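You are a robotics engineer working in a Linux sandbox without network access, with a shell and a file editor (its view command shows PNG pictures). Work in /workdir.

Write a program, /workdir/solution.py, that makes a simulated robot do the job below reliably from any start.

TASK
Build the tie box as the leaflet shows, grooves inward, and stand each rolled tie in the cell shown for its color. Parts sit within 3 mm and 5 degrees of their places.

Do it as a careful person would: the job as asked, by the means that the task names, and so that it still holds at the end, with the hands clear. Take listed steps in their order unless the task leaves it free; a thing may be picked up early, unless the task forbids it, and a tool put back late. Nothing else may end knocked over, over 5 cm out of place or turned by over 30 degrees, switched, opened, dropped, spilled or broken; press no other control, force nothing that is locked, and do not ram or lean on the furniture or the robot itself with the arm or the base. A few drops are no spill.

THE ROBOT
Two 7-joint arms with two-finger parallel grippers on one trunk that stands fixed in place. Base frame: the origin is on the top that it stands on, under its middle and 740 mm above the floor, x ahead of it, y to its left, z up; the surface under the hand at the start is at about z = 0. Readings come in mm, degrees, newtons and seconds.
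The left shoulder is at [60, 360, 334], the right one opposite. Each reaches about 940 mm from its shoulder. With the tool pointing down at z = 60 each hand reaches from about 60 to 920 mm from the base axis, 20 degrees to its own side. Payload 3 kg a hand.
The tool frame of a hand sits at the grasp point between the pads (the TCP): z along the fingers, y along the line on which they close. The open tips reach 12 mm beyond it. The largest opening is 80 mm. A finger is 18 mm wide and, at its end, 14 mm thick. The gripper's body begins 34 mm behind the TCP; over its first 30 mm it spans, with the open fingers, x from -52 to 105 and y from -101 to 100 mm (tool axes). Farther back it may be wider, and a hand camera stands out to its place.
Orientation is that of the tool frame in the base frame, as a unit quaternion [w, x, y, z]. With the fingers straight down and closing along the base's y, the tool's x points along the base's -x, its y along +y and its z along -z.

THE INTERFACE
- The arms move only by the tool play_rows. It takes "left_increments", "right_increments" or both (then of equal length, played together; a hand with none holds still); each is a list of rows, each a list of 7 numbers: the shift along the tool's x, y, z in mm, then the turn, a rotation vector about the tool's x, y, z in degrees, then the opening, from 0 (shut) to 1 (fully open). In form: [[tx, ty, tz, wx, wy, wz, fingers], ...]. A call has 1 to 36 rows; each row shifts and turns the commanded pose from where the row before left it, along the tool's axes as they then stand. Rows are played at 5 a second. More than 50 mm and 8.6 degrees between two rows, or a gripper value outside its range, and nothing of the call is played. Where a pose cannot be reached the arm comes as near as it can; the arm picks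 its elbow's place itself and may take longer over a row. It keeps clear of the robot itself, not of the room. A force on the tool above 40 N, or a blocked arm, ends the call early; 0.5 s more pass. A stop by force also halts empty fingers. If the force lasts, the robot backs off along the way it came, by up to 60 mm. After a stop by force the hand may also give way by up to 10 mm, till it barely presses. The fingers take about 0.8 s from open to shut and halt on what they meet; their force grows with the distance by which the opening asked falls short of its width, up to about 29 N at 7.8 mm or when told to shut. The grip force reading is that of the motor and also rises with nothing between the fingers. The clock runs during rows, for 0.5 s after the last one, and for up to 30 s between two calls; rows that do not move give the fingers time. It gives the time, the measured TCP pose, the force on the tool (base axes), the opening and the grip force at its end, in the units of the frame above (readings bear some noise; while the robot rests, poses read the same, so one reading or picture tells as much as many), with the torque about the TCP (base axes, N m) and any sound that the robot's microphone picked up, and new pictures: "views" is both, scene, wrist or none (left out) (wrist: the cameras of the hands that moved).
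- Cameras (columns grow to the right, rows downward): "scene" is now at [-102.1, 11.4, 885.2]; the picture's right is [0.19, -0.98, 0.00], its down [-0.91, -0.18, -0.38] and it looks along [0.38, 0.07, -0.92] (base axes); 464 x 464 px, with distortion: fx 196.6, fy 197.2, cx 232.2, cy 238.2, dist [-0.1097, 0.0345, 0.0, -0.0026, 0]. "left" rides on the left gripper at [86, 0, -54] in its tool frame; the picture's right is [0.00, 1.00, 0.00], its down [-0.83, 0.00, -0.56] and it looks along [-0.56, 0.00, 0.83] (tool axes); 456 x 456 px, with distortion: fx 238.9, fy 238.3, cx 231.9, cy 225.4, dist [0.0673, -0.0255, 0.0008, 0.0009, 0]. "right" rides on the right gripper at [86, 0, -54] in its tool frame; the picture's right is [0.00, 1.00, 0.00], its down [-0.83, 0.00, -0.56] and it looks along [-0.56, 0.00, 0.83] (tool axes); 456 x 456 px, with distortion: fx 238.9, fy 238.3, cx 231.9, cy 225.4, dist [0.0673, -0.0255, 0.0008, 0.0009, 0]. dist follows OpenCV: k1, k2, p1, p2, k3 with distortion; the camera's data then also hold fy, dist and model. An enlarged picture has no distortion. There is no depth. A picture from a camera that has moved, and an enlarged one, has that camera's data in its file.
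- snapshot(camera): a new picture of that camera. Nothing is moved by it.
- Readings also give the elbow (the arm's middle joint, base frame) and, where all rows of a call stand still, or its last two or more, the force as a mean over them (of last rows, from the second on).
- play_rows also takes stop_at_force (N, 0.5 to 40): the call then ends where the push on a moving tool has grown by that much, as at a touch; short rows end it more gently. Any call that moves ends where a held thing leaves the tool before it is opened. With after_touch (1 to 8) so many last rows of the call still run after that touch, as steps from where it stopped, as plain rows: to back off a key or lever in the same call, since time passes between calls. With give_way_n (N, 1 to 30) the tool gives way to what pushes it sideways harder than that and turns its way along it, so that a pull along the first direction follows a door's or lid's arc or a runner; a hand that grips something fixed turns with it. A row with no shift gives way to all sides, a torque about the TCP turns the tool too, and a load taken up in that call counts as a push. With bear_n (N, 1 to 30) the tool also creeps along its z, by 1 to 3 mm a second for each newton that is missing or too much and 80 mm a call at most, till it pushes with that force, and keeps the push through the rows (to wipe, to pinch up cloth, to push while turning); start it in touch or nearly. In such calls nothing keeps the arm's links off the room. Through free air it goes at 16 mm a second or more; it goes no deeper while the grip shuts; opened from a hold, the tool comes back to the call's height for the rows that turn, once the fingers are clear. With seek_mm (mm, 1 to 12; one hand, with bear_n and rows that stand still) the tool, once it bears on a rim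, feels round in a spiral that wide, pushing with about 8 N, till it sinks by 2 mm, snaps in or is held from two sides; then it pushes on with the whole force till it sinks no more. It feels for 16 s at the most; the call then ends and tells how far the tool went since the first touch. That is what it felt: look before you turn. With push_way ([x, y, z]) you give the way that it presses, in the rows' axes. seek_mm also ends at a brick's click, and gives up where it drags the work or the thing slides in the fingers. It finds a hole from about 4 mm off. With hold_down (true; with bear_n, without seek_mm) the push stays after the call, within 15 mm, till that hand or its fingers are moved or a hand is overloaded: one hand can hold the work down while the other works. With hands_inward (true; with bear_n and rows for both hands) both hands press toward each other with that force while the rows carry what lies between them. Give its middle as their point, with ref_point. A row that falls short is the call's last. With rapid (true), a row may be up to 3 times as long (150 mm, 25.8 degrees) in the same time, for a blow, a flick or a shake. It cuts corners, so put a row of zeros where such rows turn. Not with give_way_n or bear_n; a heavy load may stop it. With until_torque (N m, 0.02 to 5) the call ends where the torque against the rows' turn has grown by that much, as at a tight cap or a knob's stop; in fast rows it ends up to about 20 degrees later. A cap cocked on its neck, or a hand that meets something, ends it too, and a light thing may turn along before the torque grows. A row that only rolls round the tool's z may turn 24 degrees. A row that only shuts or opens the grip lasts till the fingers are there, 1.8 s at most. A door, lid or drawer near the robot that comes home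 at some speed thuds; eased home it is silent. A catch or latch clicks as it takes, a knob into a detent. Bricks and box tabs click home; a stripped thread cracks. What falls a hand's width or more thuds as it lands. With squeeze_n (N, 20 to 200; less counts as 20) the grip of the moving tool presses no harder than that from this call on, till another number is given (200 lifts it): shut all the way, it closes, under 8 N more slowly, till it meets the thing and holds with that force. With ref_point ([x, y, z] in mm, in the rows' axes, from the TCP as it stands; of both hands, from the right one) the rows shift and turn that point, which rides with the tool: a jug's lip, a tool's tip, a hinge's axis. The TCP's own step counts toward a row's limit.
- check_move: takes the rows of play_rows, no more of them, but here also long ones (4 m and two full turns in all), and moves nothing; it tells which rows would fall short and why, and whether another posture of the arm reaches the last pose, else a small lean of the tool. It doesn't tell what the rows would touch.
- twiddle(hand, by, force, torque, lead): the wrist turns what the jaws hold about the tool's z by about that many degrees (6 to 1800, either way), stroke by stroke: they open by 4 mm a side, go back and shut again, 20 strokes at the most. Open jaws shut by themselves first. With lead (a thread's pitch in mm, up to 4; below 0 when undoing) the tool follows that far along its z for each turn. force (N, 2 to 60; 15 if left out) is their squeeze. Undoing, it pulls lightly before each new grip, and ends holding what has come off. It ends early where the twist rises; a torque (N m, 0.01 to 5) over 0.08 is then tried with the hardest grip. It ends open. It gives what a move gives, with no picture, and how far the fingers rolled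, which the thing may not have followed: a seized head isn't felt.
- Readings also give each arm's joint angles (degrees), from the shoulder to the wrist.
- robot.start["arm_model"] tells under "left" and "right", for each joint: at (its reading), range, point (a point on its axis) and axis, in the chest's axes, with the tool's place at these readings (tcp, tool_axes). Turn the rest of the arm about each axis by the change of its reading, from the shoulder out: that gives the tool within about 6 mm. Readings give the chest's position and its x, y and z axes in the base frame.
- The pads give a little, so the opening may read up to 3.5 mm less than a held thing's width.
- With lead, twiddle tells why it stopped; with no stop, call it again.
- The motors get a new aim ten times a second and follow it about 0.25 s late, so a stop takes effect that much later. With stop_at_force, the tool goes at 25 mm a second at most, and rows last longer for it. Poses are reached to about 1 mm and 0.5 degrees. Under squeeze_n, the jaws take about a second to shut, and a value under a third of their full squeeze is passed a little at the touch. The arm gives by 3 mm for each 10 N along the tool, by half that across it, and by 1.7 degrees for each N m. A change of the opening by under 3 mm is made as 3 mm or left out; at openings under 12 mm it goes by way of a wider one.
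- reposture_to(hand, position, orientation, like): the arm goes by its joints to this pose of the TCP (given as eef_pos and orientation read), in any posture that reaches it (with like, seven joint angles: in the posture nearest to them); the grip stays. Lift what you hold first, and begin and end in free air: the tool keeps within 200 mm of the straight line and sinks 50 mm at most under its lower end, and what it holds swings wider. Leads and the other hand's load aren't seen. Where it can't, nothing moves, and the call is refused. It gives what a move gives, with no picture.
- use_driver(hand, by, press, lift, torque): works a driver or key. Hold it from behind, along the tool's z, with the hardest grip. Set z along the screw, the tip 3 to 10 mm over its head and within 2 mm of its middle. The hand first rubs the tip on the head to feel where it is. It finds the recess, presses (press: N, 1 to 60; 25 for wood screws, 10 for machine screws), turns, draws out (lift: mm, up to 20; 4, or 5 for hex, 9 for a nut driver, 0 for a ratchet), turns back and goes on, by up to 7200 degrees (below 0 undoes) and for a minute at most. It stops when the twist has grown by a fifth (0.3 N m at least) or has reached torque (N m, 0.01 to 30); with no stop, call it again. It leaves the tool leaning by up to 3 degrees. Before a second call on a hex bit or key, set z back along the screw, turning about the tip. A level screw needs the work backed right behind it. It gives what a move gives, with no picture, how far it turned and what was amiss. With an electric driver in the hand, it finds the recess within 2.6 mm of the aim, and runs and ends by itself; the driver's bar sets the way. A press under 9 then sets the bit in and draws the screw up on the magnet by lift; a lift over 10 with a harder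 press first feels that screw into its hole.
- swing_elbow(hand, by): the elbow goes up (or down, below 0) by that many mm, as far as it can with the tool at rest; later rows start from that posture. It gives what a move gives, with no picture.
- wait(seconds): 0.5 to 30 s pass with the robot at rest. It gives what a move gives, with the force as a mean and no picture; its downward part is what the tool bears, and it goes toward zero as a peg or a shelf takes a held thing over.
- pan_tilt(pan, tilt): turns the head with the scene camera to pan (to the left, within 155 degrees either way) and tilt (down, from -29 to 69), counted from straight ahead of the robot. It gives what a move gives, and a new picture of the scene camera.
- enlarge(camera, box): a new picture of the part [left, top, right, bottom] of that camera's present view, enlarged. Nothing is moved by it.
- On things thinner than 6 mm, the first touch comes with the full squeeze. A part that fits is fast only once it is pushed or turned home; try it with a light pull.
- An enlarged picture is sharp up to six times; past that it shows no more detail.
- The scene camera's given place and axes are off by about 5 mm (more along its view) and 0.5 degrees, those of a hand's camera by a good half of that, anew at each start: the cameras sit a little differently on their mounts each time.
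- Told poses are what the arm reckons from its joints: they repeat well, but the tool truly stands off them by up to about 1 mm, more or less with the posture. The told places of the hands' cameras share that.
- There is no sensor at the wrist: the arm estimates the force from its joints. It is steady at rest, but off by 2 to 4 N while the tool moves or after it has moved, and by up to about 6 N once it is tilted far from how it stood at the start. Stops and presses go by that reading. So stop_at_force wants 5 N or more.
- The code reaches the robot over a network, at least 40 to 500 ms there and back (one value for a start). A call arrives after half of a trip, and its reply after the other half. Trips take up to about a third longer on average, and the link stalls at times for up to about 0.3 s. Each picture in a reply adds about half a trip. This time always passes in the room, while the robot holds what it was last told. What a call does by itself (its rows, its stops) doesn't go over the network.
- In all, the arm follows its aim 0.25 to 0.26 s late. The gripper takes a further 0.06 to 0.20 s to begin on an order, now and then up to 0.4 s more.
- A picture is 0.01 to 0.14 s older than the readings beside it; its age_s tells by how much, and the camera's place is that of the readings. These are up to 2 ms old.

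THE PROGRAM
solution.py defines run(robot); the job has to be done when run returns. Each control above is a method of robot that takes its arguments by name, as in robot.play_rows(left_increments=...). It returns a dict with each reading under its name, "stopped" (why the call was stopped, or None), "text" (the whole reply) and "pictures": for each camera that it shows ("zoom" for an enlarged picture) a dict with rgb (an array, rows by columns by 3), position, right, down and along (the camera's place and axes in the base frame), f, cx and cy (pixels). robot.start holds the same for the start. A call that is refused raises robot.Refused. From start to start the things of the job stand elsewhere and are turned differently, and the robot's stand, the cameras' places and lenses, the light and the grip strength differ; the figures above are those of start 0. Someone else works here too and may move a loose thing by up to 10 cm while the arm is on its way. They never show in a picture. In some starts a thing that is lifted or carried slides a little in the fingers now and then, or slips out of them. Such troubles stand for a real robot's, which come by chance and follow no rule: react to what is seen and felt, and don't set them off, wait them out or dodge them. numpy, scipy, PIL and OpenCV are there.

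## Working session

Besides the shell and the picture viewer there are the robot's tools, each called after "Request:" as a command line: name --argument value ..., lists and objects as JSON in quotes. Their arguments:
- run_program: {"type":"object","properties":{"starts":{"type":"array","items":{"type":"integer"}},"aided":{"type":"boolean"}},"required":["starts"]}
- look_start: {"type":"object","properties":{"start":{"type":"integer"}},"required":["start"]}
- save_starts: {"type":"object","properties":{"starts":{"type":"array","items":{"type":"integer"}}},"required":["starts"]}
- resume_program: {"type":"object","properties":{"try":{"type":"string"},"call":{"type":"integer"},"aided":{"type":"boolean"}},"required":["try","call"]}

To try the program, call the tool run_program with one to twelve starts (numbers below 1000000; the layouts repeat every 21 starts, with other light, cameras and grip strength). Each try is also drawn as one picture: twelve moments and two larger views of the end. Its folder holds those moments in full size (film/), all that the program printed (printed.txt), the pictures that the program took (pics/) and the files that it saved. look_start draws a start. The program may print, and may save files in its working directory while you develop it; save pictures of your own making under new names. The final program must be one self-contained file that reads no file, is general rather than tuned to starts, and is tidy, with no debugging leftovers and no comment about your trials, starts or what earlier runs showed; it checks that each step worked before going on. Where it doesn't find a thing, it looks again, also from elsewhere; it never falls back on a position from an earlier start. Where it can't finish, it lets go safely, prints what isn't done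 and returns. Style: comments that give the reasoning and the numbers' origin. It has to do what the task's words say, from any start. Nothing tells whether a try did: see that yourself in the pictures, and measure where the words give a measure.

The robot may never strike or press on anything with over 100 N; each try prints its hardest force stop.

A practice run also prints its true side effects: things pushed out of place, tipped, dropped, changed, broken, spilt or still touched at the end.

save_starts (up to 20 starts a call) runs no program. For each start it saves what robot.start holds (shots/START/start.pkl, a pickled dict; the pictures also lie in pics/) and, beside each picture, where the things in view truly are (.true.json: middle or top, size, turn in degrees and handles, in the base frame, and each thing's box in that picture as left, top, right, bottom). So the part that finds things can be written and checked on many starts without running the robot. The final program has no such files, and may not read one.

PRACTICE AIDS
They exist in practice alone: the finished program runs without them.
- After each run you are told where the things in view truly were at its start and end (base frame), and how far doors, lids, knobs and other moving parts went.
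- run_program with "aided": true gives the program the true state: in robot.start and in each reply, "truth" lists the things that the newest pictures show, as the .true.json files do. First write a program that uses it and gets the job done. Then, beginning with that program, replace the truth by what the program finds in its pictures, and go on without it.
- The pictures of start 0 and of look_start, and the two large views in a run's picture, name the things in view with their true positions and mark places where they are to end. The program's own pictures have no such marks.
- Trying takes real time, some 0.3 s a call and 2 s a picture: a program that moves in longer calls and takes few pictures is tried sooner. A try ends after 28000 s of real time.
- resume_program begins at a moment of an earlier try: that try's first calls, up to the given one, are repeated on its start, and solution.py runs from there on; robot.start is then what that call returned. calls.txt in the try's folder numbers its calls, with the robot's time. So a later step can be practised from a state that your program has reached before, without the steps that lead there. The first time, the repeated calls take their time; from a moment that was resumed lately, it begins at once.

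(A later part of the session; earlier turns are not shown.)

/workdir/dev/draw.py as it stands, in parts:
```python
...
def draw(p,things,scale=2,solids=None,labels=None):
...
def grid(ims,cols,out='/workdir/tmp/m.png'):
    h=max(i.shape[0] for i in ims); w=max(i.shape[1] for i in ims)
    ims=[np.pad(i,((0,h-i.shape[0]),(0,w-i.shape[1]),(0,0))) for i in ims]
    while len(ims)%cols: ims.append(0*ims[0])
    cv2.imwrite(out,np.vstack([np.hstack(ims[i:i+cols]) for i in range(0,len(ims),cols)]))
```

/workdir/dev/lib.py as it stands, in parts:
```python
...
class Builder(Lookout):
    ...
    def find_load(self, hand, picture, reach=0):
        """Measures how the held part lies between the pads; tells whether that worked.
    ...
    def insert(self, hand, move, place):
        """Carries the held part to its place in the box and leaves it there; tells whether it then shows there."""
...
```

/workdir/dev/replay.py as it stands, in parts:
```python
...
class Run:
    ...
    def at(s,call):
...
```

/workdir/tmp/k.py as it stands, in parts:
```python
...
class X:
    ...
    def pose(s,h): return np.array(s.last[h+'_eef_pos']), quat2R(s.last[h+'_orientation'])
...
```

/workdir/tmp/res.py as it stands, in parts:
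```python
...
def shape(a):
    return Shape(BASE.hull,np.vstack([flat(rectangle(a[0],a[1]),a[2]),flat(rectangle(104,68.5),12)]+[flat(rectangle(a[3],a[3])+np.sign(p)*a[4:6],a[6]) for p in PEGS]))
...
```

```bash
cd /workdir && cat src/e_vision.py && cat dev/replay.py
```

```text
# ---------------------------------------------------------------------------------------------- finding things by colour

# Colours as measured against the table top, which takes out each camera's cast and exposure:
# log(red / green), log(blue / green), the tolerance of these two, and the range of log(brightness).
COLOURS = {
    'table': (0, 0, .09, -1, .7), 'red': (1.15, .2, .42, -2, .5), 'blue': (-.25, .75, .3, -2, .5),
    'yellow': (.33, -.95, .3, -1.2, .8), 'green': (-.6, -.3, .27, -2, .2), 'purple': (.52, .8, .27, -2, .5),
    'white': (.12, .1, .08, -.25, 1.2), 'felt': (.17, .02, .08, -.3, .6), 'post': (.38, -.36, .16, -1.3, .6),
    'dark wood': (.44, -.14, .17, -1.5, -.2), 'red wood': (.75, -.35, .24, -2.2, .1), 'pale wood': (.27, -.25, .13, -.9, .7),
    'teal': (-.7, .05, .3, -2, 0)}
CELL = 4    # of the grid on which things are searched; it covers the table
GRID = np.stack(np.meshgrid(np.arange(-140, 760, CELL), np.arange(-820, 900, CELL), indexing='ij'), -1).astype(float)


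def tints(picture):
    """The picture in the terms of COLOURS."""
    log = np.log(cv2.GaussianBlur(picture.rgb, (0, 0), 1) + 3)
    tint = np.dstack([log[..., 0] - log[..., 1], log[..., 2] - log[..., 1], log.mean(-1)])
    pale_green = norm(tint[..., :2] - (-.14, -.16)) < .13
    return tint - (np.median(tint[pale_green], 0) if pale_green.mean() > .02 else (-.12, -.17, np.median(tint[..., 2])))


def likeness(tint, colour):
    red, blue, tolerance, dark, bright = COLOURS[colour]
    lit = np.clip(np.minimum(tint[..., 2] - dark, bright - tint[..., 2]) / .15 + .5, 0, 1)
    return (np.clip(2.5 - 1.5 * norm(tint[..., :2] - (red, blue)) / tolerance, 0, 1) * lit).astype(np.float32)


def covered(picture, points, solids, grow):
    """Which points are hidden in the picture by the robot or by one of the solids."""
    rays = points - picture.eye
    hidden = np.zeros(len(points), bool)
    for solid in solids:
        hidden |= solid.hides(picture.eye, points, grow)
    for solid, margin in picture.screens:
        hidden |= solid.hides(picture.eye, points, margin)
    centres, lengths = picture.spheres[:, :3] - picture.eye, norm(rays)[:, None]
    along = np.clip(rays / lengths @ centres.T, 0, lengths)
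    misses = norm(centres) ** 2 - 2 * along * (rays / lengths @ centres.T) + along ** 2
    return hidden | (misses < picture.spheres[:, 3] ** 2).any(1)


class Evidence:
    """Where on the table some pictures show which colour, leaving out the robot and the things already explained."""

    def __init__(self, pictures):
        self.pictures, self.tints = pictures, [tints(picture) for picture in pictures]
        pixels = lattice(*[np.arange(1.5, len(pictures[0].rgb) + 8, 4)] * 2, [0])[:, 1::-1]
        self.grounds = [picture.on_level(pixels, 0) for picture in pictures]
        self.hidden = [covered(picture, ground, [], 0) for picture, ground in zip(pictures, self.grounds)]

    def explain(self, solids):
        for picture, ground, hidden in zip(self.pictures, self.grounds, self.hidden):
            for solid in solids:
                hidden |= solid.hides(picture.eye, ground, 4)

    def level(self, colour, z):
        """How much each cell of the grid, at height z, looks like the colour, and whether it is seen at all."""
        total = np.zeros(GRID.shape, np.float32)
        for picture, tint, hidden in zip(self.pictures, self.tints, self.hidden):
            side = round(len(hidden) ** .5)
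            seen = cv2.resize(1 - hidden.reshape(side, side).astype(np.float32), None, fx=4, fy=4)[:len(tint), :len(tint)]
            corner = np.r_[GRID[0, 0], z] - picture.eye
            rays = picture.pose[:3, :3].T @ np.c_[(0, CELL, 0), (CELL, 0, 0), corner]
            lens = np.array([[picture.f, 0, picture.centre[0]], [0, picture.f, picture.centre[1]], [0, 0, 1]])
            warped = cv2.warpPerspective(np.dstack([likeness(tint, colour) * seen, seen]), lens @ rays, GRID.shape[1::-1],
                                         flags=cv2.INTER_LINEAR | cv2.WARP_INVERSE_MAP)
            total += warped * ((GRID - GRID[0, 0]) @ picture.pose[:2, 2] + corner @ picture.pose[:3, 2] > 0)[..., None]
        return total[..., 0] / np.maximum(total[..., 1], 1), np.minimum(total[..., 1], 1)

    def patch(self, colour, allowed):
        """The place with most of that colour on it, and what share of a square of 20 mm that is."""
        share = np.where(allowed, cv2.blur(self.level(colour, 12)[0], (5, 5)), 0)
        return share.max(), GRID[np.unravel_index(share.argmax(), share.shape)]

    def best(self, shape, allowed=True, rest=np.eye(4), turns=None):
        """The score (1 at best) and the pose of the best match.  What is not seen counts a little for it."""
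        layers = {}
        for colour, weight, points in shape.marks:
            for x, y, z in apply(rest, points):
                layers.setdefault((colour, round(z / 2) * 2), []).append((x, y, weight / len(points)))
        maps = {key: self.level(*key) for key in layers}
        maps = {key: like + .3 * (1 - seen) for key, (like, seen) in maps.items()}
        half = int(max(norm(np.array(points)[:, :2]).max() for points in layers.values()) / CELL) + 1
        found = []
        for turn in turns or shape.turns:
            score = 0
            for key, points in layers.items():
                kernel = np.zeros((2 * half + 1,) * 2, np.float32)
                cells = np.round(np.array(points)[:, :2] @ rot(2, turn)[:2, :2].T / CELL).astype(int) + half
                np.add.at(kernel, tuple(cells.T), np.array(points)[:, 2])
                score = score + cv2.filter2D(maps[key], -1, kernel, borderType=cv2.BORDER_REPLICATE)
            score = np.where(allowed, cv2.GaussianBlur(score, (3, 3), 0), -1)
            at = np.unravel_index(score.argmax(), score.shape)
            found.append((float(score[at]), upright(*GRID[at], 0, turn) @ rest))
        return max(found, key=lambda match: match[0])


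# ---------------------------------------------------------------------------------------------- measuring things by edges

def gradients(picture):
    """The colour gradients along the picture's columns and rows, and the least one that stands for an edge."""
    if picture.gradients is None:
        smooth = cv2.GaussianBlur(picture.rgb, (0, 0), .9)
        du, dv = (cv2.Sobel(smooth, -1, *order, scale=1 / 8) for order in ((1, 0), (0, 1)))
        grain = np.percentile(np.hypot(norm(du), norm(dv)), 30)
        picture.gradients = du, dv, 1.5 * grain + .008 * smooth.mean(-1)
    return picture.gradients


def visible_edges(picture, shape, pose, solids, spacing):
    """Points about `spacing` pixels apart on those edges that the picture should show, and their directions."""
    edges, eye = shape.edges, apply(inv(pose), picture.eye)
    ends = picture.pixels(apply(pose, edges))
    counts = np.clip(norm(ends[:, 1] - ends[:, 0]) / spacing, 0, 200).round().astype(int)
    index = np.repeat(np.arange(len(edges)), counts)
    share = np.concatenate([(np.arange(count) + .5) / max(count, 1) for count in counts])
    ways = edges[index, 1] - edges[index, 0]
    points = edges[index, 0] + share[:, None] * ways
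    placed = apply(pose, points)
    keep = picture.inside(picture.pixels(placed), 4) & ((placed - picture.eye) @ picture.pose[:3, 2] > 15)
    for solid in shape.blocks:
        keep &= ~solid.hides(eye, points, -.3)
    keep[keep] = ~covered(picture, placed[keep], solids, .7)
    return points[keep], ways[keep] / norm(ways[keep])[:, None]


def normals_of(picture, pose, points, ways):
    pixels = picture.pixels(apply(pose, points))
    along = picture.pixels(apply(pose, points + ways)) - pixels
    return pixels, along[:, ::-1] * (-1, 1) / (norm(along)[:, None] + 1e-9)


def search(picture, shape, pose, ranges, solids):
    """Tries a grid of shifts and turns within `ranges`, then finer ones, for the pose whose edges lie best on
    the picture's.  Returns the length of edge that agrees, in pixels, and that pose."""
    du, dv, floor = gradients(picture)
    uu, vv, uv = (du * du).sum(-1), (dv * dv).sum(-1), (du * dv).sum(-1)
    # Edges as vectors of twice their angle, so that they can be blurred; strong ones count no more than clear ones.
    field = np.dstack([uu - vv, 2 * uv]) / (uu + vv + (2.5 * floor) ** 2)[..., None]
    pixel = norm(apply(pose, (0, 0, shape.height / 2)) - picture.eye) / picture.f
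    levers = np.r_[1, 1, 1, np.radians([max(shape.size, shape.height) * .7] * 2 + [shape.size * .7])]
    spans = np.array(ranges) * levers
    while True:
        step = max(spans.max() / (80, 18, 5, 3)[(spans > 0).sum() - 1], .8 * pixel)
        points, ways = visible_edges(picture, shape, pose, solids, max(5, step / pixel))
        if len(points) < 6:
            return 0, pose
        moves = np.array(list(itertools.product(*[np.linspace(-s, s, 2 * int(np.ceil(s / step)) + 1) for s in spans]))) / levers
        turns = pose[:3, :3] @ Rotation.from_rotvec(moves[:, 3:], degrees=True).as_matrix()
        pixels = picture.pixels(points @ np.swapaxes(turns, 1, 2) + apply(pose, moves[:, None, :3]))
        x, y = normals_of(picture, pose, points, ways)[1].T
        blurred = cv2.GaussianBlur(field, (0, 0), max(.6 * step / pixel, .6))
        scores = (picture.sample(blurred, pixels) * np.c_[x * x - y * y, 2 * x * y]).sum((1, 2))
        pose = pose @ motion(moves[scores.argmax()])
        if step <= 1.5 * pixel:
            return 5 * scores.max(), pose
        spans = np.minimum(spans, 1.5 * step)


def match_edges(picture, shape, pose, solids, reach):
    """For points on the model's edges, the nearest edge in the picture within `reach` pixels across them.

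    Returns the points that have one, the normals, the edges' places along these, and the directions of all edges tried.
    """
    points, ways = visible_edges(picture, shape, pose, solids, 4)
    if not len(points):
        return points, np.zeros((0, 2)), np.zeros(0), ways
    pixels, normals = normals_of(picture, pose, points, ways)
    du, dv, floor = gradients(picture)
    steps = np.arange(-reach - .5, reach + .6, .5)
    probes = pixels[:, None, None] + normals[:, None, None] * steps[:, None, None] + (normals[:, ::-1] * (-1, 1))[:, None, None] * [[-1.5], [0], [1.5]]
    across = norm((picture.sample(du, probes) * normals[:, 0, None, None, None] + picture.sample(dv, probes) * normals[:, 1, None, None, None]).mean(2))
    across /= picture.sample(floor, pixels)[:, None]
    before, here, after = across[:, :-2], across[:, 1:-1], across[:, 2:]
    merit = np.where((here > before) & (here >= after) & (here > 1.3), np.sqrt(here) * np.exp(-(steps[1:-1] / reach) ** 2), 0)
    rows, best = np.arange(len(points)), merit.argmax(1)
    before, here, after = before[rows, best], here[rows, best], after[rows, best]
    offsets = steps[1:-1][best] + .25 * (before - after) / np.minimum(before - 2 * here + after, -1e-6)
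    found = merit.max(1) > 0
    return points[found], normals[found], ((pixels * normals).sum(1) + offsets)[found], np.vstack([ways[found], ways[~found]])


def misfit(picture, pose, matches):
    points, normals, places, _ = matches
    return (picture.pixels(apply(pose, points)) * normals).sum(1) - places


def fit(pictures, shape, pose, spread, solids, prior=None):
    """Refines a nearly right pose.  `spread` tells how far it may be off `prior` along and about its own axes.

    Returns the pose, the share of its visible edges that lie on edges of the pictures, and their length in pixels.
    A wrong pose may well fit all edges of one direction, so the share is held to that of the worse direction.
    """
    prior, spread = pose if prior is None else prior, np.maximum(spread, 1e-3)
    for reach in 4, 3, 2:
        matches = [match_edges(picture, shape, pose, solids, reach) for picture in pictures]
        for _ in range(3):
            errors = np.array([np.concatenate([misfit(picture, pose @ motion(v), m) for picture, m in zip(pictures, matches)])
                               for v in np.vstack([np.zeros(6), .01 * np.eye(6)])])
            J, weights = (errors[1:] - errors[0]) / .01, 1 / (1 + (errors[0] / (.25 * reach)) ** 2)
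            pose = pose @ motion(np.linalg.solve(J * weights @ J.T + np.diag(spread ** -2.),
                                                 difference(pose, prior) / spread ** 2 - J * weights @ errors[0]))
    agreeing = np.abs(errors[0]) < 1.2
    tried, good = np.vstack([m[3] for m in matches]), np.vstack([m[3][:len(m[0])] for m in matches])[agreeing]
    few = 4 + len(tried) / 12    # so few points of a direction prove nothing
    by_direction = ((good ** 2).sum(0) + few) / ((tried ** 2).sum(0) + few)
    return pose, min(len(good) / max(len(tried), 1), by_direction[:2].min() + .1), 4 * len(good)


def find_roll(picture, pose, reach, solids):
    """Finds the middle of a tie's top, round which the lines of its spiral run, within `reach` mm of the pose.

    Returns the pose and how well the edges there run round it: 0.55 to 0.8 on a tie, under 0.25 elsewhere.
    """
    step, radius = .5, 22
    span = np.arange(-reach - radius, reach + radius + .1, step)
    points = apply(pose, lattice(span, span, [75]))
    pixels = picture.pixels(points)
    top = np.log(picture.sample(picture.rgb.max(-1), pixels) + 3).reshape(len(span), -1)
    slope = np.stack(np.gradient(cv2.GaussianBlur(top, (0, 0), 1.2)), -1) @ (1, 1j)
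    seen = (picture.inside(pixels) & ~covered(picture, points, solids, 1)).reshape(top.shape)
    around = lattice(*[np.arange(-radius, radius + .1, step)] * 2, [0]) @ (1, 1j, 0)
    band = (np.abs(around) > 6) & (np.abs(around) < radius)
    kernel = (band * np.exp(-2j * np.angle(around))).reshape(round(len(around) ** .5), -1) / band.sum()
    scores = fftconvolve(seen * slope ** 2 / (np.abs(slope) ** 2 + .02 ** 2), kernel, 'valid').real
    best = np.array(np.unravel_index(scores.argmax(), scores.shape))
    return pose @ frame((*(best * step - reach), 0)), scores.max()


def calibrate(camera, pictures, base, solids, camera_spread, base_spread):
    """Finds how the camera truly sits, from pictures of the base, and corrects the base's pose with it."""
    matches = []
    for picture in pictures:
        pose = search(picture, BASE, base.pose, (16, 16, 0, 0, 0, 3), solids)[1]
        pose = search(picture, BASE, pose, (8, 8, 10, 0, 0, 1), solids)[1]
        pose, share, length = fit([picture], BASE, pose, (9, 9, 6, 1, 1, 3), solids)
        if share < .75 or length < 100:
            raise Trouble(f'the {camera.name} camera does not see the base clearly')
        matches.append(match_edges(picture, BASE, pose, solids, 2))
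    # Besides, each view may be off a little by itself, as the arm's told poses are.
    spread = np.r_[camera_spread, base_spread, np.tile([.3] * 3 + [.06] * 3, len(pictures))]

    def errors(scaled):
        v = (scaled * spread).reshape(-1, 6)
        for picture, own in zip(pictures, v[2:]):
            picture.pose = picture.told @ motion(v[0] + own)
        pixels = np.concatenate([misfit(picture, base.pose @ motion(v[1]), m) for picture, m in zip(pictures, matches)])
        return np.r_[np.arcsinh(3 * pixels) / 3, scaled]

    result = least_squares(errors, np.zeros(len(spread)))
    v = (result.x * spread).reshape(-1, 6)
    if np.abs(v[2:, :3]).max() > 1.5:
        raise Trouble(f'the views of the {camera.name} camera do not agree')
    camera.correction, base.pose = motion(v[0]), base.pose @ motion(v[1])
    for picture in pictures:
        picture.pose = picture.told @ camera.correction
    return result, v


# ---------------------------------------------------------------------------------------------- parts that have fallen

def votes(picture, colour, things, spot):
    """For every second pixel: how far the view is free, and how well (up to 1) or badly (down to -1) a part of
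    that colour would explain the pixel, compared with what is known to be there."""
    tint = tints(picture)[::2, ::2]
    ground = picture.on_level(lattice(*[2 * np.arange(len(tint))] * 2, [0])[:, 1::-1], 0)
    # The gaps of a tie's spiral and its stripes, up to 5 mm wide, are filled in.
    side = 2 * round(1.25 * picture.f / norm(picture.eye - spot)) + 1
    like = cv2.morphologyEx(likeness(tint, colour), cv2.MORPH_CLOSE, np.ones((side, side))).ravel()
    tint, free = tint.reshape(-1, 3), np.ones(len(ground))
    known = likeness(tint, 'table')
    for thing in things:
        entry = np.min([solid.entry(picture.eye, ground, 1) for solid in thing.solids], 0)
        front = entry < free
        free[front] = entry[front]
        known[front] = np.max([likeness(tint[front], mark[0]) for mark in thing.shape.marks], 0)
    hidden = covered(picture, ground, [], 0)
    layers = np.c_[free * norm(ground - picture.eye), ~hidden * (like - np.maximum(known, .4 - like))]
    return layers.astype(np.float32).reshape(round(len(ground) ** .5), -1, 2)


def find_anyhow(pictures, shape, things, spot, reach):
    """Finds a part by its colour in pictures from different sides, however it lies within `reach` mm of the spot.

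    Many random poses each climb to where the part's outline covers most of its colour; the worst drop out on the way.
    Returns the best score (about 1 if all is seen well) and the last few poses.
    """
    random, hull = np.random.default_rng(0), shape.hull[0]
    skin = apply(hull.pose, random.uniform(-1, 1, (20000, 3)) * (hull.half + 1))
    skin = skin[np.abs(hull.distance(skin)) < 1][:700]
    normals = np.stack([hull.distance(skin + d) - hull.distance(skin - d) for d in .05 * np.eye(3)], -1) * 10
    skin -= normals * hull.distance(skin)[:, None] + hull.pose[:3, 3]
    sharp = [votes(picture, shape.marks[0][0], things, (*spot, 20)) for picture in pictures]

    def blurred(mm):
        sigmas = [max(mm * picture.f / norm(picture.eye - (*spot, 20)) / 2, .5) for picture in pictures]
        return [np.dstack([layers[..., 0], cv2.GaussianBlur(layers[..., 1], (0, 0), sigma)]) for layers, sigma in zip(sharp, sigmas)]

    def score(maps, points, normals=None):
        total = 0
        for picture, layers in zip(pictures, maps):
            rays, pixels = picture.eye - points, picture.pixels(points)
            free, vote = np.moveaxis(picture.sample(layers, pixels / 2), -1, 0)
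            facing = 1 if normals is None else np.maximum((normals * rays).sum(-1), 0) / norm(rays)
            total = total + facing * vote * (picture.inside(pixels) & (norm(rays) < free + 5))
        return 4 * total.mean(-1) / len(pictures)    # a convex body shows a quarter of its skin

    middles = random.uniform((*(spot - reach), 3), (*(spot + reach), 110), (40000, 3))
    middles = middles[np.argsort(-score(blurred(3), middles[:, None]))[random.integers(600, size=800) ** 2 // 600]]
    turns = Rotation.random(800, random_state=0).as_matrix()
    turns[::2] = rot(2, random.uniform(0, 360, 400)) @ rot(0, random.choice((0, 90), 400))    # standing or lying flat
    levers = np.sqrt((hull.half ** 2).sum() - hull.half ** 2)
    for step, keep in (14, 400), (10, 200), (7, 100), (5, 50), (3, 24), (2, 12), (1, 6):
        maps, count = blurred(step / 2), int(100 + 600 / step)
        for _ in range(5):
            moves = random.normal(0, step, (len(middles), 6, 6)) * (random.random((len(middles), 6, 6)) < .5)
            moves[:, 0] = 0
            middles = middles[:, None] + moves[..., :3]
            turns = turns[:, None] @ Rotation.from_rotvec(moves[..., 3:].reshape(-1, 3) / levers).as_matrix().reshape(-1, 6, 3, 3)
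            axes, up = np.swapaxes(turns, -1, -2), np.abs(turns[..., 2, :])
            lowest = up @ (hull.half - (hull.radius, hull.radius, 0)) + hull.radius * norm(up[..., :2])
            middles[..., 2] = np.maximum(middles[..., 2], lowest)    # nothing sinks into the table
            scores = score(maps, skin[:count] @ axes + middles[..., None, :], normals[:count] @ axes)
            best = np.arange(len(scores)), scores.argmax(1)
            middles, turns, scores = middles[best], turns[best], scores[best]
        order = np.argsort(-scores)[:keep]
        middles, turns = middles[order], turns[order]
    return scores.max(), [frame(middle, R) @ inv(shape.middle) for middle, R in zip(middles, turns)]


def top_shows(picture, pose, solids):
    """1 if the picture shows a post's brass dot or its socket where the pose has them, -1 if the other way round, else 0."""
    for sign, z in (1, POST.height), (-1, 0):
        points = apply(pose, np.vstack([core(2, [z]), ring([(-8, -8), (-8, 0), (0, -8), (-8, 8), (8, -8)], [z])]))
        ray, pixels = picture.eye - points[0], picture.pixels(points)
        if sign * pose[:3, 2] @ ray > .25 * norm(ray) and picture.inside(pixels).all() and not covered(picture, points, solids, 0).any():
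            blue = picture.sample(tints(picture), pixels)[:, 1]
            return sign if blue[:9].mean() - blue[9:].mean() < -.22 else -sign    # the dot has 0.4 to 0.8 less than the wood
    return 0


def at_rest(shape, pose, tolerance):
    """The pose in which the part lies or stands flat on the table or the base, if that is within the tolerance."""
    if shape.round:
        pose = pose @ upright(0, 0, 0, np.degrees(np.arctan2(pose[2, 1], pose[2, 0])))
    up = pose[2, :3]
    face = np.sign(up) * (np.abs(up) == np.abs(up).max())
    R = pose[:3, :3] @ Rotation.align_vectors([up], [face])[0].as_matrix()
    rest = upright(*(pose @ shape.middle)[:2, 3]) @ shape.resting(R)
    points = shape.edges.reshape(-1, 3)
    off, z = min((norm(apply(raised(rest, z), points) - apply(pose, points)).max(), z) for z in (0, FLOOR))
    return raised(rest, z) if off < tolerance else pose


def measure_anyhow(pictures, shape, poses, solids):
    """Picks the best of some rough poses by the part's edges, and tells which way round it is.  None if none fits."""
    if shape.round:    # a tie's two ends are alike
        pose = poses[0] if poses[0][2, 2] > 0 else shape.turned_over(poses[0], rot(0, 180))
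        return at_rest(shape, pose, 8)

    def best(poses):
        return max((fit(pictures, shape, pose, (4, 4, 4, 6, 6, 6), solids) for pose in poses), key=lambda result: result[1] * result[2])

    flips = rot(2, np.arange(0, 360, 90)) if shape is POST else [np.eye(3), *(rot(axis, 180) for axis in range(3))]
    pose = best([shape.turned_over(pose, R) for pose in poses for R in flips])[0]
    pose, share, length = best([shape.turned_over(pose, R) for R in flips])
    log('  anyhow %.2f %d' % (share, length), [top_shows(picture, pose, solids) for picture in pictures] if shape is POST else '')  #D
    if shape is POST and sum(top_shows(picture, pose, solids) for picture in pictures) < 0:
        pose = shape.turned_over(pose, POST_END_FOR_END)
    elif shape.thickness == 9 and pose[2, 2] < 0:    # a wall's two edges are alike
        pose = shape.turned_over(pose, rot(1, 180))
    return at_rest(shape, pose, 2.5) if share > .55 and length > 200 else None
import sys,glob,pickle,builtins; sys.path.insert(0,'/workdir/dev')
builtins.log=print
from util import *; from truth import *; from draw import *
SH={'corner post':POST,'base':BASE,'rack':RACK,'leaflet':LEAFLET,'spray can':CAN,**BOARDS,**{c+' tie':s for c,s in TIES.items()}}
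class R: pass
class Run:
    def __init__(s,run):
        s.dir=f'/workdir/runs/{run}'; s.st={}; f=open(s.dir+'/states.pkl','rb')
        fs=sorted(glob.glob(s.dir+'/pics/*zoom.png'),key=lambda f:int(f.split('/')[-1].split('_')[0]))
        for fn in fs:
            try: d=pickle.load(f)
            except EOFError: break
            d['file']=fn; s.st[d['call']]=d
        s.start=start(0)
    def at(s,call):
        d=s.st[call]; r=R(); r.start=s.start; j=Job(r); p=Picture(load(d['file'])); p.pose=d['pose']; p.told=d['told']; p.spheres=d['spheres']
        p.screens=[(Solid(a,b,c),m) for a,b,c,m in d['screens']]
        for n,T,place,seat in d['things']:
            t=Thing(n,SH[n],T); t.place,t.seat=place,seat; j.things.append(t)
            if n in('base','rack','leaflet'): setattr(j,n,t)
        hand=None
        for h,(T,q,w,held,ih) in zip(j.hands,d['hands']):
            h.pose,h.q,h.width,h.in_hand=T,q,w,ih
            if held: h.held=Thing(held,SH[held],T@ih)
            if h.name==d['hand']: hand=h
        for h,g in zip(j.hands,d.get('gripped',[])): h.gripped=g
        return j,hand,p
def show(j,h,p,scale=2):
    ts=[j.base]+j.seated()
    if h and h.held: h.held.pose=h.pose@h.in_hand; ts.append(h.held)
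    return draw(p,ts,scale)
import io,zlib
def snapshot(run,call=None):
    """the job as it was at a SNAP line (the last one by default)"""
    f=open(f'/workdir/runs/{run}/snaps.pkl','rb')
    while True:
        try: n,what,blob=pickle.load(f)
        except EOFError: break
        if n==call: break
    S={'post':POST,'base':BASE,'rack':RACK,'leaflet':LEAFLET,'can':CAN,**BOARDS,**TIES}
    class U(pickle.Unpickler):
        def persistent_load(s,p): return None if p[0]=='robot' else S[p[1]] if p[0]=='shape' else globals()[p[1]] if p[0]=='class' else np.zeros(p[1],np.float32)
    j=Job.__new__(Job); j.__dict__.update(U(io.BytesIO(zlib.decompress(blob))).load()[0]); return j
def topview(j,extra=(),s=.55):
    im=np.full((int(900*s),int(1500*s),3),255,np.uint8); px=lambda p:np.c_[(800-p[:,1])*s,(760-p[:,0])*s].astype(np.int32)
    for solid,c in [(x,(0,0,0)) for x in j.solids()+j.room]+[(x,(200,0,0)) for x in MAST[:3]+j.hands[0].arm.foot()+j.hands[1].arm.foot()]+[(x,(0,0,255)) for x in extra]:
        if solid.radius: P=np.array([(*(np.sign(c_)*(solid.half[:2]-solid.radius)+c_*solid.radius),z*solid.half[2]) for c_ in circle(1,16) for z in(-1,1)])
        else: P=lattice(*[(-h,h) for h in solid.half])
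        cv2.polylines(im,[cv2.convexHull(px(apply(solid.pose,P)))],True,c,1)
    return im
```

```bash
cd /workdir && cat src/c_hand.py && cat tmp/v.py tmp/z.py; ls runs | tail -12
```

```text
# ---------------------------------------------------------------------------------------------- cameras and hands

class Picture:
    """An undistorted picture with the pose of the camera that took it."""

    def __init__(self, data, correction=np.eye(4)):
        self.rgb = np.asarray(data['rgb'], np.float32)
        self.f, self.centre = data['f'], np.array([data['cx'], data['cy']])
        self.told = frame(data['position'], Rotation.from_matrix(np.c_[data['right'], data['down'], data['along']]).as_matrix())
        self.pose = self.told @ correction
        self.gradients = None
        self.spheres, self.screens = np.zeros((0, 4)), []    # what of the robot was in view

    @property
    def eye(self):
        return self.pose[:3, 3]

    def pixels(self, points):
        p = (points - self.eye) @ self.pose[:3, :3]
        return self.centre + self.f * p[..., :2] / np.maximum(p[..., 2:], 1)

    def on_level(self, pixels, z):
        """The points at height z that the pixels show."""
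        xy = (np.asarray(pixels, float) - self.centre) / self.f
        rays = xy @ self.pose[:3, :2].T + self.pose[:3, 2]
        return self.eye + rays * (z - self.eye[2]) / np.minimum(rays[..., 2:], -1e-3)

    def inside(self, pixels, border=2):
        return ((pixels > border) & (pixels < np.array(self.rgb.shape[1::-1]) - 1 - border)).all(-1)

    @staticmethod
    def sample(image, pixels):
        """The image's values at an array of pixels of any shape."""
        count = pixels.size // 2
        rows = np.resize(pixels.astype(np.float32), (count // 1024 + 1, 1024, 2))    # remap takes no longer rows
        values = cv2.remap(image, rows, None, cv2.INTER_LINEAR, borderMode=cv2.BORDER_REPLICATE)
        return values.reshape(-1, *image.shape[2:])[:count].reshape(pixels.shape[:-1] + image.shape[2:])


class Camera:
    """Takes enlarged pictures, which are sharper than the whole view and free of distortion."""

    def __init__(self, robot, name):
        self.robot, self.name = robot, name
        self.view = Picture(robot.start['pictures'][name])
        self.lens = robot.start['pictures'][name].get('dist', np.zeros(5))
        self.correction = np.eye(4)    # from the told pose of the camera to its true one

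    def shoot(self, points=None, told=None):
        """A picture of the smallest square that holds the points; `told` is the camera's pose if it has moved."""
        size = len(self.view.rgb)
        low, side = np.zeros(2), size
        if told is not None:
            self.view.told = told
        if points is not None:
            self.view.pose = self.view.told @ self.correction
            xy = np.clip((self.view.pixels(np.asarray(points, float)) - self.view.centre) / self.view.f, -1.3, 1.3)
            r2 = (xy ** 2).sum(-1, keepdims=True)
            uv = np.clip(self.view.centre + self.view.f * xy * (1 + self.lens[0] * r2 + self.lens[1] * r2 ** 2), 0, size)
            side = np.clip(np.ptp(uv, axis=0).max() + 6, size / 6, size)    # nothing is gained beyond six times
            low = np.clip((uv.min(0) + uv.max(0) - side) / 2, 0, size - side)
        box = [int(v) for v in (*low, *(np.floor(low) + int(side)))]
        return Picture(self.robot.enlarge(camera=self.name, box=box)['pictures']['zoom'], self.correction)


CAMERA = np.array([86., 0, -54])    # where a hand's camera sits in the tool frame


class Hand:
    """One arm with its gripper and camera.  Keeps track of the commanded pose, from which all rows count."""

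    def __init__(self, robot, name):
        self.robot, self.name = robot, name
        self.arm = Arm(name, robot.start)
        self.camera = Camera(robot, name)
        self.read(robot.start)
        self.aim, self.opening, self.posture = self.pose, 80, None
        self.mount, self.shots = frame(CAMERA, self.pose[:3, :3].T @ self.camera.view.told[:3, :3]), 1
        self.held, self.span = None, 0      # the thing in the jaws, and its width between the pads
        # Its pose in the tool frame: now, before it turned between the pads, and before it slid there.
        self.in_hand = self.gripped = self.taken = None
        # At rest the arm stands folded and high.  The left one turns well aside; a wall keeps the right one from that.
        self.rest = np.array([-110, -20, 0, 125, 0, 80, 0.] if name == 'left' else [-5, -36, 0, 135, 0, 80, 0.])

    def read(self, reply):
        w, *xyz = reply[self.name + '_orientation']
        self.pose = frame(reply[self.name + '_eef_pos'], Rotation.from_quat([*xyz, w]).as_matrix())
        self.q = np.array(reply[self.name + '_joint angles'])
        self.width = reply[self.name + '_width']
        self.force = np.array(reply[self.name + '_wrist_force'])
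        self.stopped, self.text = reply['stopped'], reply['text']

    def spheres(self, q):
        hand = hand_spheres(self.width)
        return np.vstack([np.c_[self.arm.link_centres(q), LINK_RADII], np.c_[apply(self.arm.tool(q), hand[:, :3]), hand[:, 3]]])

    def shoot(self, points=None):
        """A picture.  The readings tell the tool's place better than it does, but it tells the axes more finely."""
        picture = self.camera.shoot(points, self.pose @ self.mount)
        picture.told[:3, 3] = apply(self.pose, CAMERA)
        picture.pose = picture.told @ self.camera.correction
        self.shots += 1
        self.mount = self.mount @ motion(difference(self.pose @ self.mount, picture.told) / self.shots)
        self.pose = picture.told @ inv(self.mount)
        return picture

    def rows(self, poses, step):
        """Rows that lead in straight lines through the poses, at most `step` mm each."""
        rows, at = [], self.aim
        for goal in poses:
            v, start = difference(at, goal), at
            count = int(max(norm(v[:3]) / step, norm(v[3:]) / min(8, step / 3))) + 1
            for i in range(1, count + 1):
                to = start @ motion(v * i / count)
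                rows.append([*map(float, difference(at, to)), self.opening / 80])
                at = to
        return rows

    def move(self, *poses, step=20, **options):
        """Goes through the poses; False if it ended at a touch that `stop_at_force` asked for."""
        rows = self.rows(poses, step)
        self.aim, self.posture = poses[-1], None
        for first in range(0, len(rows), 36):
            self.read(self.robot.play_rows(**{self.name + '_increments': rows[first:first + 36]}, **options))
            short = re.findall(r'short by ([\d.]+) mm and ([\d.]+) degrees', self.text)
            if self.stopped or short:
                self.aim = self.pose
            if self.stopped and options and re.search('as was asked|passed its limit', self.stopped):
                return False
            if self.stopped and 'left the tool' in self.stopped and not self.held:    # no news, or none for this hand
                return self.move(*poses, step=step, **options)
            if self.stopped:
                raise Trouble(f'the {self.name} arm was stopped: {self.stopped}')
            if short and norm(difference(self.pose, poses[-1])) > 3:
                self.arm.refused = np.vstack([self.arm.refused, self.q])
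                raise Trouble(f'the {self.name} arm cannot go there')
        return True

    def feel_down(self):
        """Bears down and feels round in a small spiral till the held part sinks, then pushes it on."""
        self.read(self.robot.play_rows(**{self.name + '_increments': [[0] * 6 + [self.opening / 80]] * 3},
                                       bear_n=7, seek_mm=2, push_way=(-self.pose[2, :3]).tolist()))
        self.aim = self.pose

    def trim(self, share):
        """Lets later moves make up for a share of the distance by which the hand has missed its aim."""
        self.aim = self.aim @ motion(share * difference(self.aim, self.pose))

    def grip(self, opening):
        self.opening = float(np.clip(opening, 13, 80)) if opening else 0    # narrower ones go by way of a wide one
        self.move(self.aim, self.aim)

    def reposture(self, q, depth=0):
        """Turns the joints evenly to q, in parts short enough for the robot to take the direct way."""
        self.posture = None
        for part in np.linspace(self.q, q, int(np.abs(q - self.q).max() / (70, 22)[depth]) + 2)[1:]:
            T = self.arm.tool(part)
            x, y, z, w = Rotation.from_matrix(T[:3, :3]).as_quat()
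            try:
                self.read(self.robot.reposture_to(hand=self.name, position=T[:3, 3].tolist(),
                                                  orientation=[float(v) for v in (w, x, y, z)], like=part.tolist()))
            except self.robot.Refused as refusal:
                if depth == 1:
                    self.arm.refused = np.vstack([self.arm.refused, part])
                    raise Trouble(f'the {self.name} arm cannot go there: {refusal}') from None
                self.reposture(part, depth + 1)
            self.aim = self.pose if self.stopped else T
            if self.stopped and 'left the tool' in self.stopped and not self.held:
                self.reposture(part, depth)
            if self.stopped:
                raise Trouble(f'the {self.name} arm was stopped: {self.stopped}')

    def hold(self, thing, pose, span):
        self.held, self.span = thing, span
        self.in_hand = self.gripped = self.taken = pose

    def has_lost_its_part(self):
        return self.held and self.width < self.span - 4    # the pads give by up to 3.5 mm

    def settle(self):
        """Lets the arm come to rest, since a picture is older than the pose that is told with it."""
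        self.read(self.robot.wait(seconds=.7))
import sys; sys.path.insert(0,'dev')
from replay import *
r=Run(sys.argv[1]); cols=int(sys.argv[2]); sc=float(sys.argv[3])
grid([show(*r.at(int(c)),scale=sc) for c in sys.argv[4:]],cols)
import sys; sys.path.insert(0,'dev')
from replay import *
ims=[]
for a in sys.argv[1:]:
    run,c=a.split(':'); r=Run(run); j,h,p=r.at(int(c))
    im=np.clip(p.rgb[:330,180:270,::-1]*1.4,0,255).astype(np.uint8); im=cv2.resize(im,None,fx=2.6,fy=2.6,interpolation=cv2.INTER_CUBIC)
    T=h.pose@h.gripped
    pts,_=visible_edges(p,h.held.shape,T,[],9)
    for u,v in (p.pixels(apply(T,pts))-(180,0)+.5)*2.6-.5: cv2.circle(im,(int(round(u)),int(round(v))),0,(255,255,0),-1)
    cv2.putText(im,a[2:].replace('_start',' '),(2,12),0,.45,(0,255,255)); ims.append(im)
grid(ims,len(ims))
022_start22
022_start26
022_start27
022_start29
022_start31
022_start32
022_start34
022_start35
023_start31
024_start22
024_start29
024_start32
```

```bash
cd /workdir && grep -nE "=====|free|load|SNAP|Trouble|Error" runs/024_start22/log.txt | tail -20; OMP_NUM_THREADS=1 python tmp/v.py 024_start22 3 1.2 214 215 216
```

```text
190:  load 0.92 556 [-0.07  0.26 -0.25 -0.05  0.5   0.04] 
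194:  load 0.93 560 [-0.06  0.28 -0.27 -0.06  0.4   0.03] 
204:SNAP 161 advance
205:===== corner post left 29 lean 0 [ 0.  0. 51.] [-108.5   73. ]
228:  load 0.98 580 [ 0.23  0.14  0.08  0.02 -0.1   0.  ] 
232:  load 0.92 544 [ 0.27  0.13  0.14 -0.01 -0.08  0.01] 
236:  load 0.95 564 [ 0.25  0.13  0.1  -0.02 -0.11  0.02] 
254:SNAP 195 advance
255:===== long wall left 81 lean 10 [30.    0.   42.04] [ 0. 73.]
278:  free [-0.05  0.33 -0.69  0.03 -2.5  -0.16]
284:    while self.persist(self.advance, self.free_hands, self.follow_leads, self.inspect):
300:    picture = self.watch_load(hand, reach)
301:  File "solution.py", line 1916, in watch_load
302:    if not (hand.held.shape.round or self.find_load(hand, picture, reach) or self.find_load(hand, picture, 12)):
304:  File "solution.py", line 1776, in find_load
305:    log('  load %.2f %d' % (share, length), difference(hand.pose, pose), 'SLID' * slid)  #D
307:TypeError: can't multiply sequence by non-int of type 'numpy.bool'
309:SNAP 216 free_hands
311:===== set down long wall left [560. 480.] 180.0 tilt 0
320:  free [ 0.19  0.38 -1.    0.03 -2.36 -0.15]
```

View /workdir/tmp/m.png

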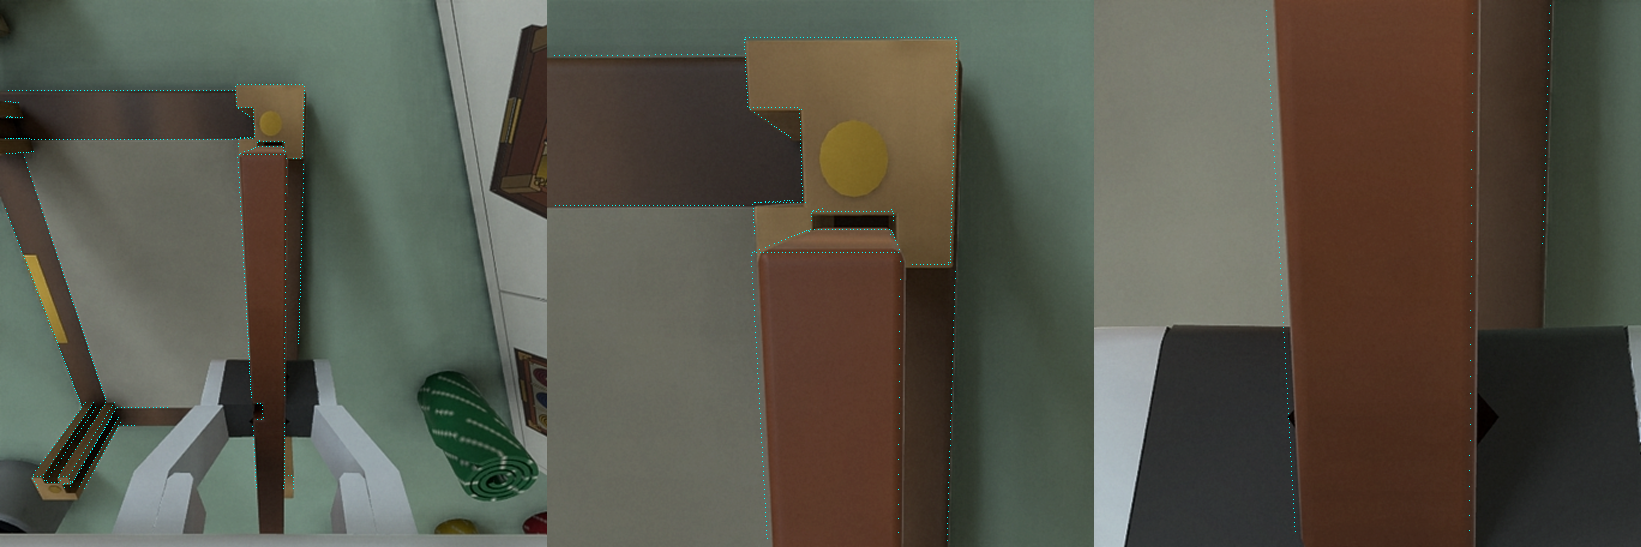

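```bash
cd /workdir && cat > tmp/m1.py <<'E'
import sys; sys.path.insert(0,'dev')
from replay import *
r=Run(sys.argv[1]); cs=list(map(int,sys.argv[2:]))
j,h,p=r.at(cs[0]); close=[r.at(c)[2] for c in cs[1:]]
it=iter(close); j.shoot=lambda *a,**k: next(it)
h.span=h.held.shape.thickness
j.find_load(h,p,6 if len(close)>1 else 0)
h.held.pose=h.pose@h.in_hand
grid([draw(c,[h.held],1.8) for c in close],2)
E
OMP_NUM_THREADS=1 python tmp/m1.py 024_start22 214 215 216; grep -n "def board\|def Board\|BOARDS" -A0 src/d_things.py; sed -n 1,110p src/d_things.py
```

```text
  free [-0.05  0.34 -0.69  0.04 -2.5  -0.17]
  load 0.91 1420 [-0.05  0.35 -0.73  0.04 -2.49 -0.17] 
59:def board(length, thickness, height, colour, edges):
--
100:BOARDS = {'long wall': wall(204, (-PITCH / 2, PITCH / 2)), 'short wall': wall(133, (0,)),
--
115:RACK = Shape([block((-42, 42), (-131, 131), (0, 22))], np.vstack([apply(T, BOARDS[name].edges) for name, T in RACKED]),
116:             [(colour, weight / 7, apply(T, points)) for name, T in RACKED for colour, weight, points in BOARDS[name].marks],
117:             [BOARDS[name].hull[0].moved(T) for name, T in RACKED] + [block((-42, 42), (-131, 131), (0, 22))], range(-180, 180, 4))
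--
135:KIT = {**LOOSE, **{name: (shape, [other for other, _ in RACKED].count(name)) for name, shape in BOARDS.items()}}


# ---------------------------------------------------------------------------------------------- the things

def loop(points):
    """The edges of a closed polygon."""
    points = np.asarray(points, float)
    return np.stack([points, np.roll(points, -1, 0)], 1)


def prism(outline, axis, low, high):
    """The edges of an outline that is drawn out along an axis."""
    ends = [np.insert(np.array(outline, float), axis, at, 1) for at in (low, high)]
    return np.vstack([loop(ends[0]), loop(ends[1]), np.stack(ends, 1)])


def rectangle(half_x, half_y, notches=(), depth=0):
    """A rectangle round the origin, with notches 6 mm wide in its +y side."""
    cuts = [(x + dx, half_y - dy) for x in sorted(notches, reverse=True) for dx, dy in ((3, 0), (3, depth), (-3, depth), (-3, 0))]
    return np.array([(-half_x, -half_y), (half_x, -half_y), (half_x, half_y), *cuts, (-half_x, half_y)], float)


def flat(outline, z):
    return loop(np.insert(np.array(outline, float), 2, z, 1))


def circle(radius, count=24):
    return radius * rot(2, np.arange(count) * 360 / count)[:, :2, 0]


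def lattice(xs, ys, zs):
    return np.array(list(itertools.product(xs, ys, zs)), float)


class Shape:
    """What a kind of thing looks like, in its own frame: z up from the middle of its foot.

    hull: the solids that a hand must avoid.  blocks: finer ones that tell which of its own edges are hidden.
    marks: (colour, weight, points); points in it should show its colour, those round it (weight < 0) should not.
    """

    def __init__(self, hull, edges, marks=(), blocks=None, turns=(0,)):
        self.hull, self.edges, self.marks, self.blocks, self.turns = hull, edges, marks, blocks or hull, turns
        self.half = hull[0].half
        self.height = 2 * self.half[2]
        self.size = norm(edges[..., :2]).max()
        self.thickness, self.round, self.long = 2 * self.half[1], bool(hull[0].radius), self.half[0] > 30
        self.middle = frame((0, 0, self.half[2]))

    def resting(self, R):
        """The pose on the table, with the middle over the origin, after quarter turns R."""
        return frame((0, 0, np.abs(R[2]) @ self.half), R) @ inv(self.middle)

    def turned_over(self, pose, R):
        """The pose after a turn R about the middle."""
        return pose @ self.middle @ frame(R=R) @ inv(self.middle)


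def board(length, thickness, height, colour, edges):
    along = np.linspace(-length / 2 + 5, length / 2 - 5, 12)
    marks = [(colour, 1, lattice(along, [0], [height - 4])), (colour, -.3, lattice([-length / 2 - 12, length / 2 + 12], [0], [height - 4]))]
    return Shape([block((-length / 2, length / 2), (-thickness / 2, thickness / 2), (0, height))], edges, marks)


def wall(length, grooves):
    return board(length, 9, 50, 'red wood', prism(rectangle(length / 2, 4.5, grooves, 3), 2, 0, 50))


def divider(length, slots, way):
    """Its slots reach half way through, from the top (way 1) or from below (way -1)."""
    return board(length, 5, 46, 'pale wood', prism(rectangle(length / 2, 23, slots, 23) * (1, way) + (0, 23), 1, -2.5, 2.5))


def cylinder(radius, height, marks):
    return Shape([block((-radius, radius), (-radius, radius), (0, height), radius)],
                 np.vstack([flat(circle(radius), 0), flat(circle(radius), height)]), marks)


def core(radius, zs):
    return np.array([(x, y, z) for x, y in [(0, 0), *circle(radius, 8)] for z in zs])


def ring(outline, zs):
    return np.array([(x, y, z) for x, y in outline for z in zs])


# The kit's sizes, measured in close pictures.  Every groove, slot and socket is 1 mm wider than what goes into it.
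FLOOR = 18                   # top of the base
PEG = np.array([108.5, 73])  # the pegs stand at the four mirror images of this point; the walls run between them
PITCH = 71                   # from one cell to the next
PEGS = lattice((-1, 1), (-1, 1), [0])[:, :2] * PEG
PLATE = lattice(range(-28, 29, 4), [-87], [FLOOR + 1])    # the brass plate marks the front

POST = Shape(
    [block((-12, 12), (-12, 12), (0, 60))],
    prism([(-12, -12), (12, -12), (12, -5), (6, -5), (6, 5), (12, 5), (12, 12), (5, 12), (5, 6), (-5, 6), (-5, 12), (-12, 12)], 2, 0, 60),
    [('post', 1, core(7, (6, 30, 54))), ('post', -.7, ring(circle(28, 12), (6, 54)))],
    [block(xs, ys, (0, 60)) for xs, ys in (((-12, 6), (-12, 6)), ((-12, 12), (-12, -5)), ((-12, -5), (-12, 12)), ((5, 12), (5, 12)))])
POST_END_FOR_END = rot(2, 90) @ rot(0, 180)    # leaves its grooves where they were
BOARDS = {'long wall': wall(204, (-PITCH / 2, PITCH / 2)), 'short wall': wall(133, (0,)),
          'long divider': divider(213, (-PITCH / 2, PITCH / 2), 1), 'cross divider': divider(142, (0,), -1)}
TIES = {colour: cylinder(26, 75, [(colour, 1, core(18, (10, 40, 70))), (colour, -.7, ring(circle(40, 12), (10, 70)))])
        for colour in ('red', 'blue', 'yellow', 'green', 'purple', 'white')}
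BASE = Shape(
    [block((-126.5, 126.5), (-91, 91), (0, FLOOR))] + [block((x - 4, x + 4), (y - 4, y + 4), (0, 32)) for x, y in PEGS],
    np.vstack([flat(rectangle(126.4, 90.8), FLOOR - .4), flat(rectangle(103, 67.5), FLOOR + 1)]),
    [('dark wood', .5, np.vstack([lattice(range(-90, 91, 12), (-76, 76), [FLOOR]), lattice((-119, -112, 112, 119), range(-56, 57, 12), [FLOOR])])),
     ('felt', .5, lattice(range(-96, 97, 16), range(-60, 61, 15), [FLOOR])),
     ('dark wood', -.5, np.vstack([lattice(range(-120, 121, 12), (-104, -58, 58, 104), [FLOOR]), lattice((-140, -94, 94, 140), range(-56, 57, 12), [FLOOR])]))],
    turns=range(-180, 0, 4))
```

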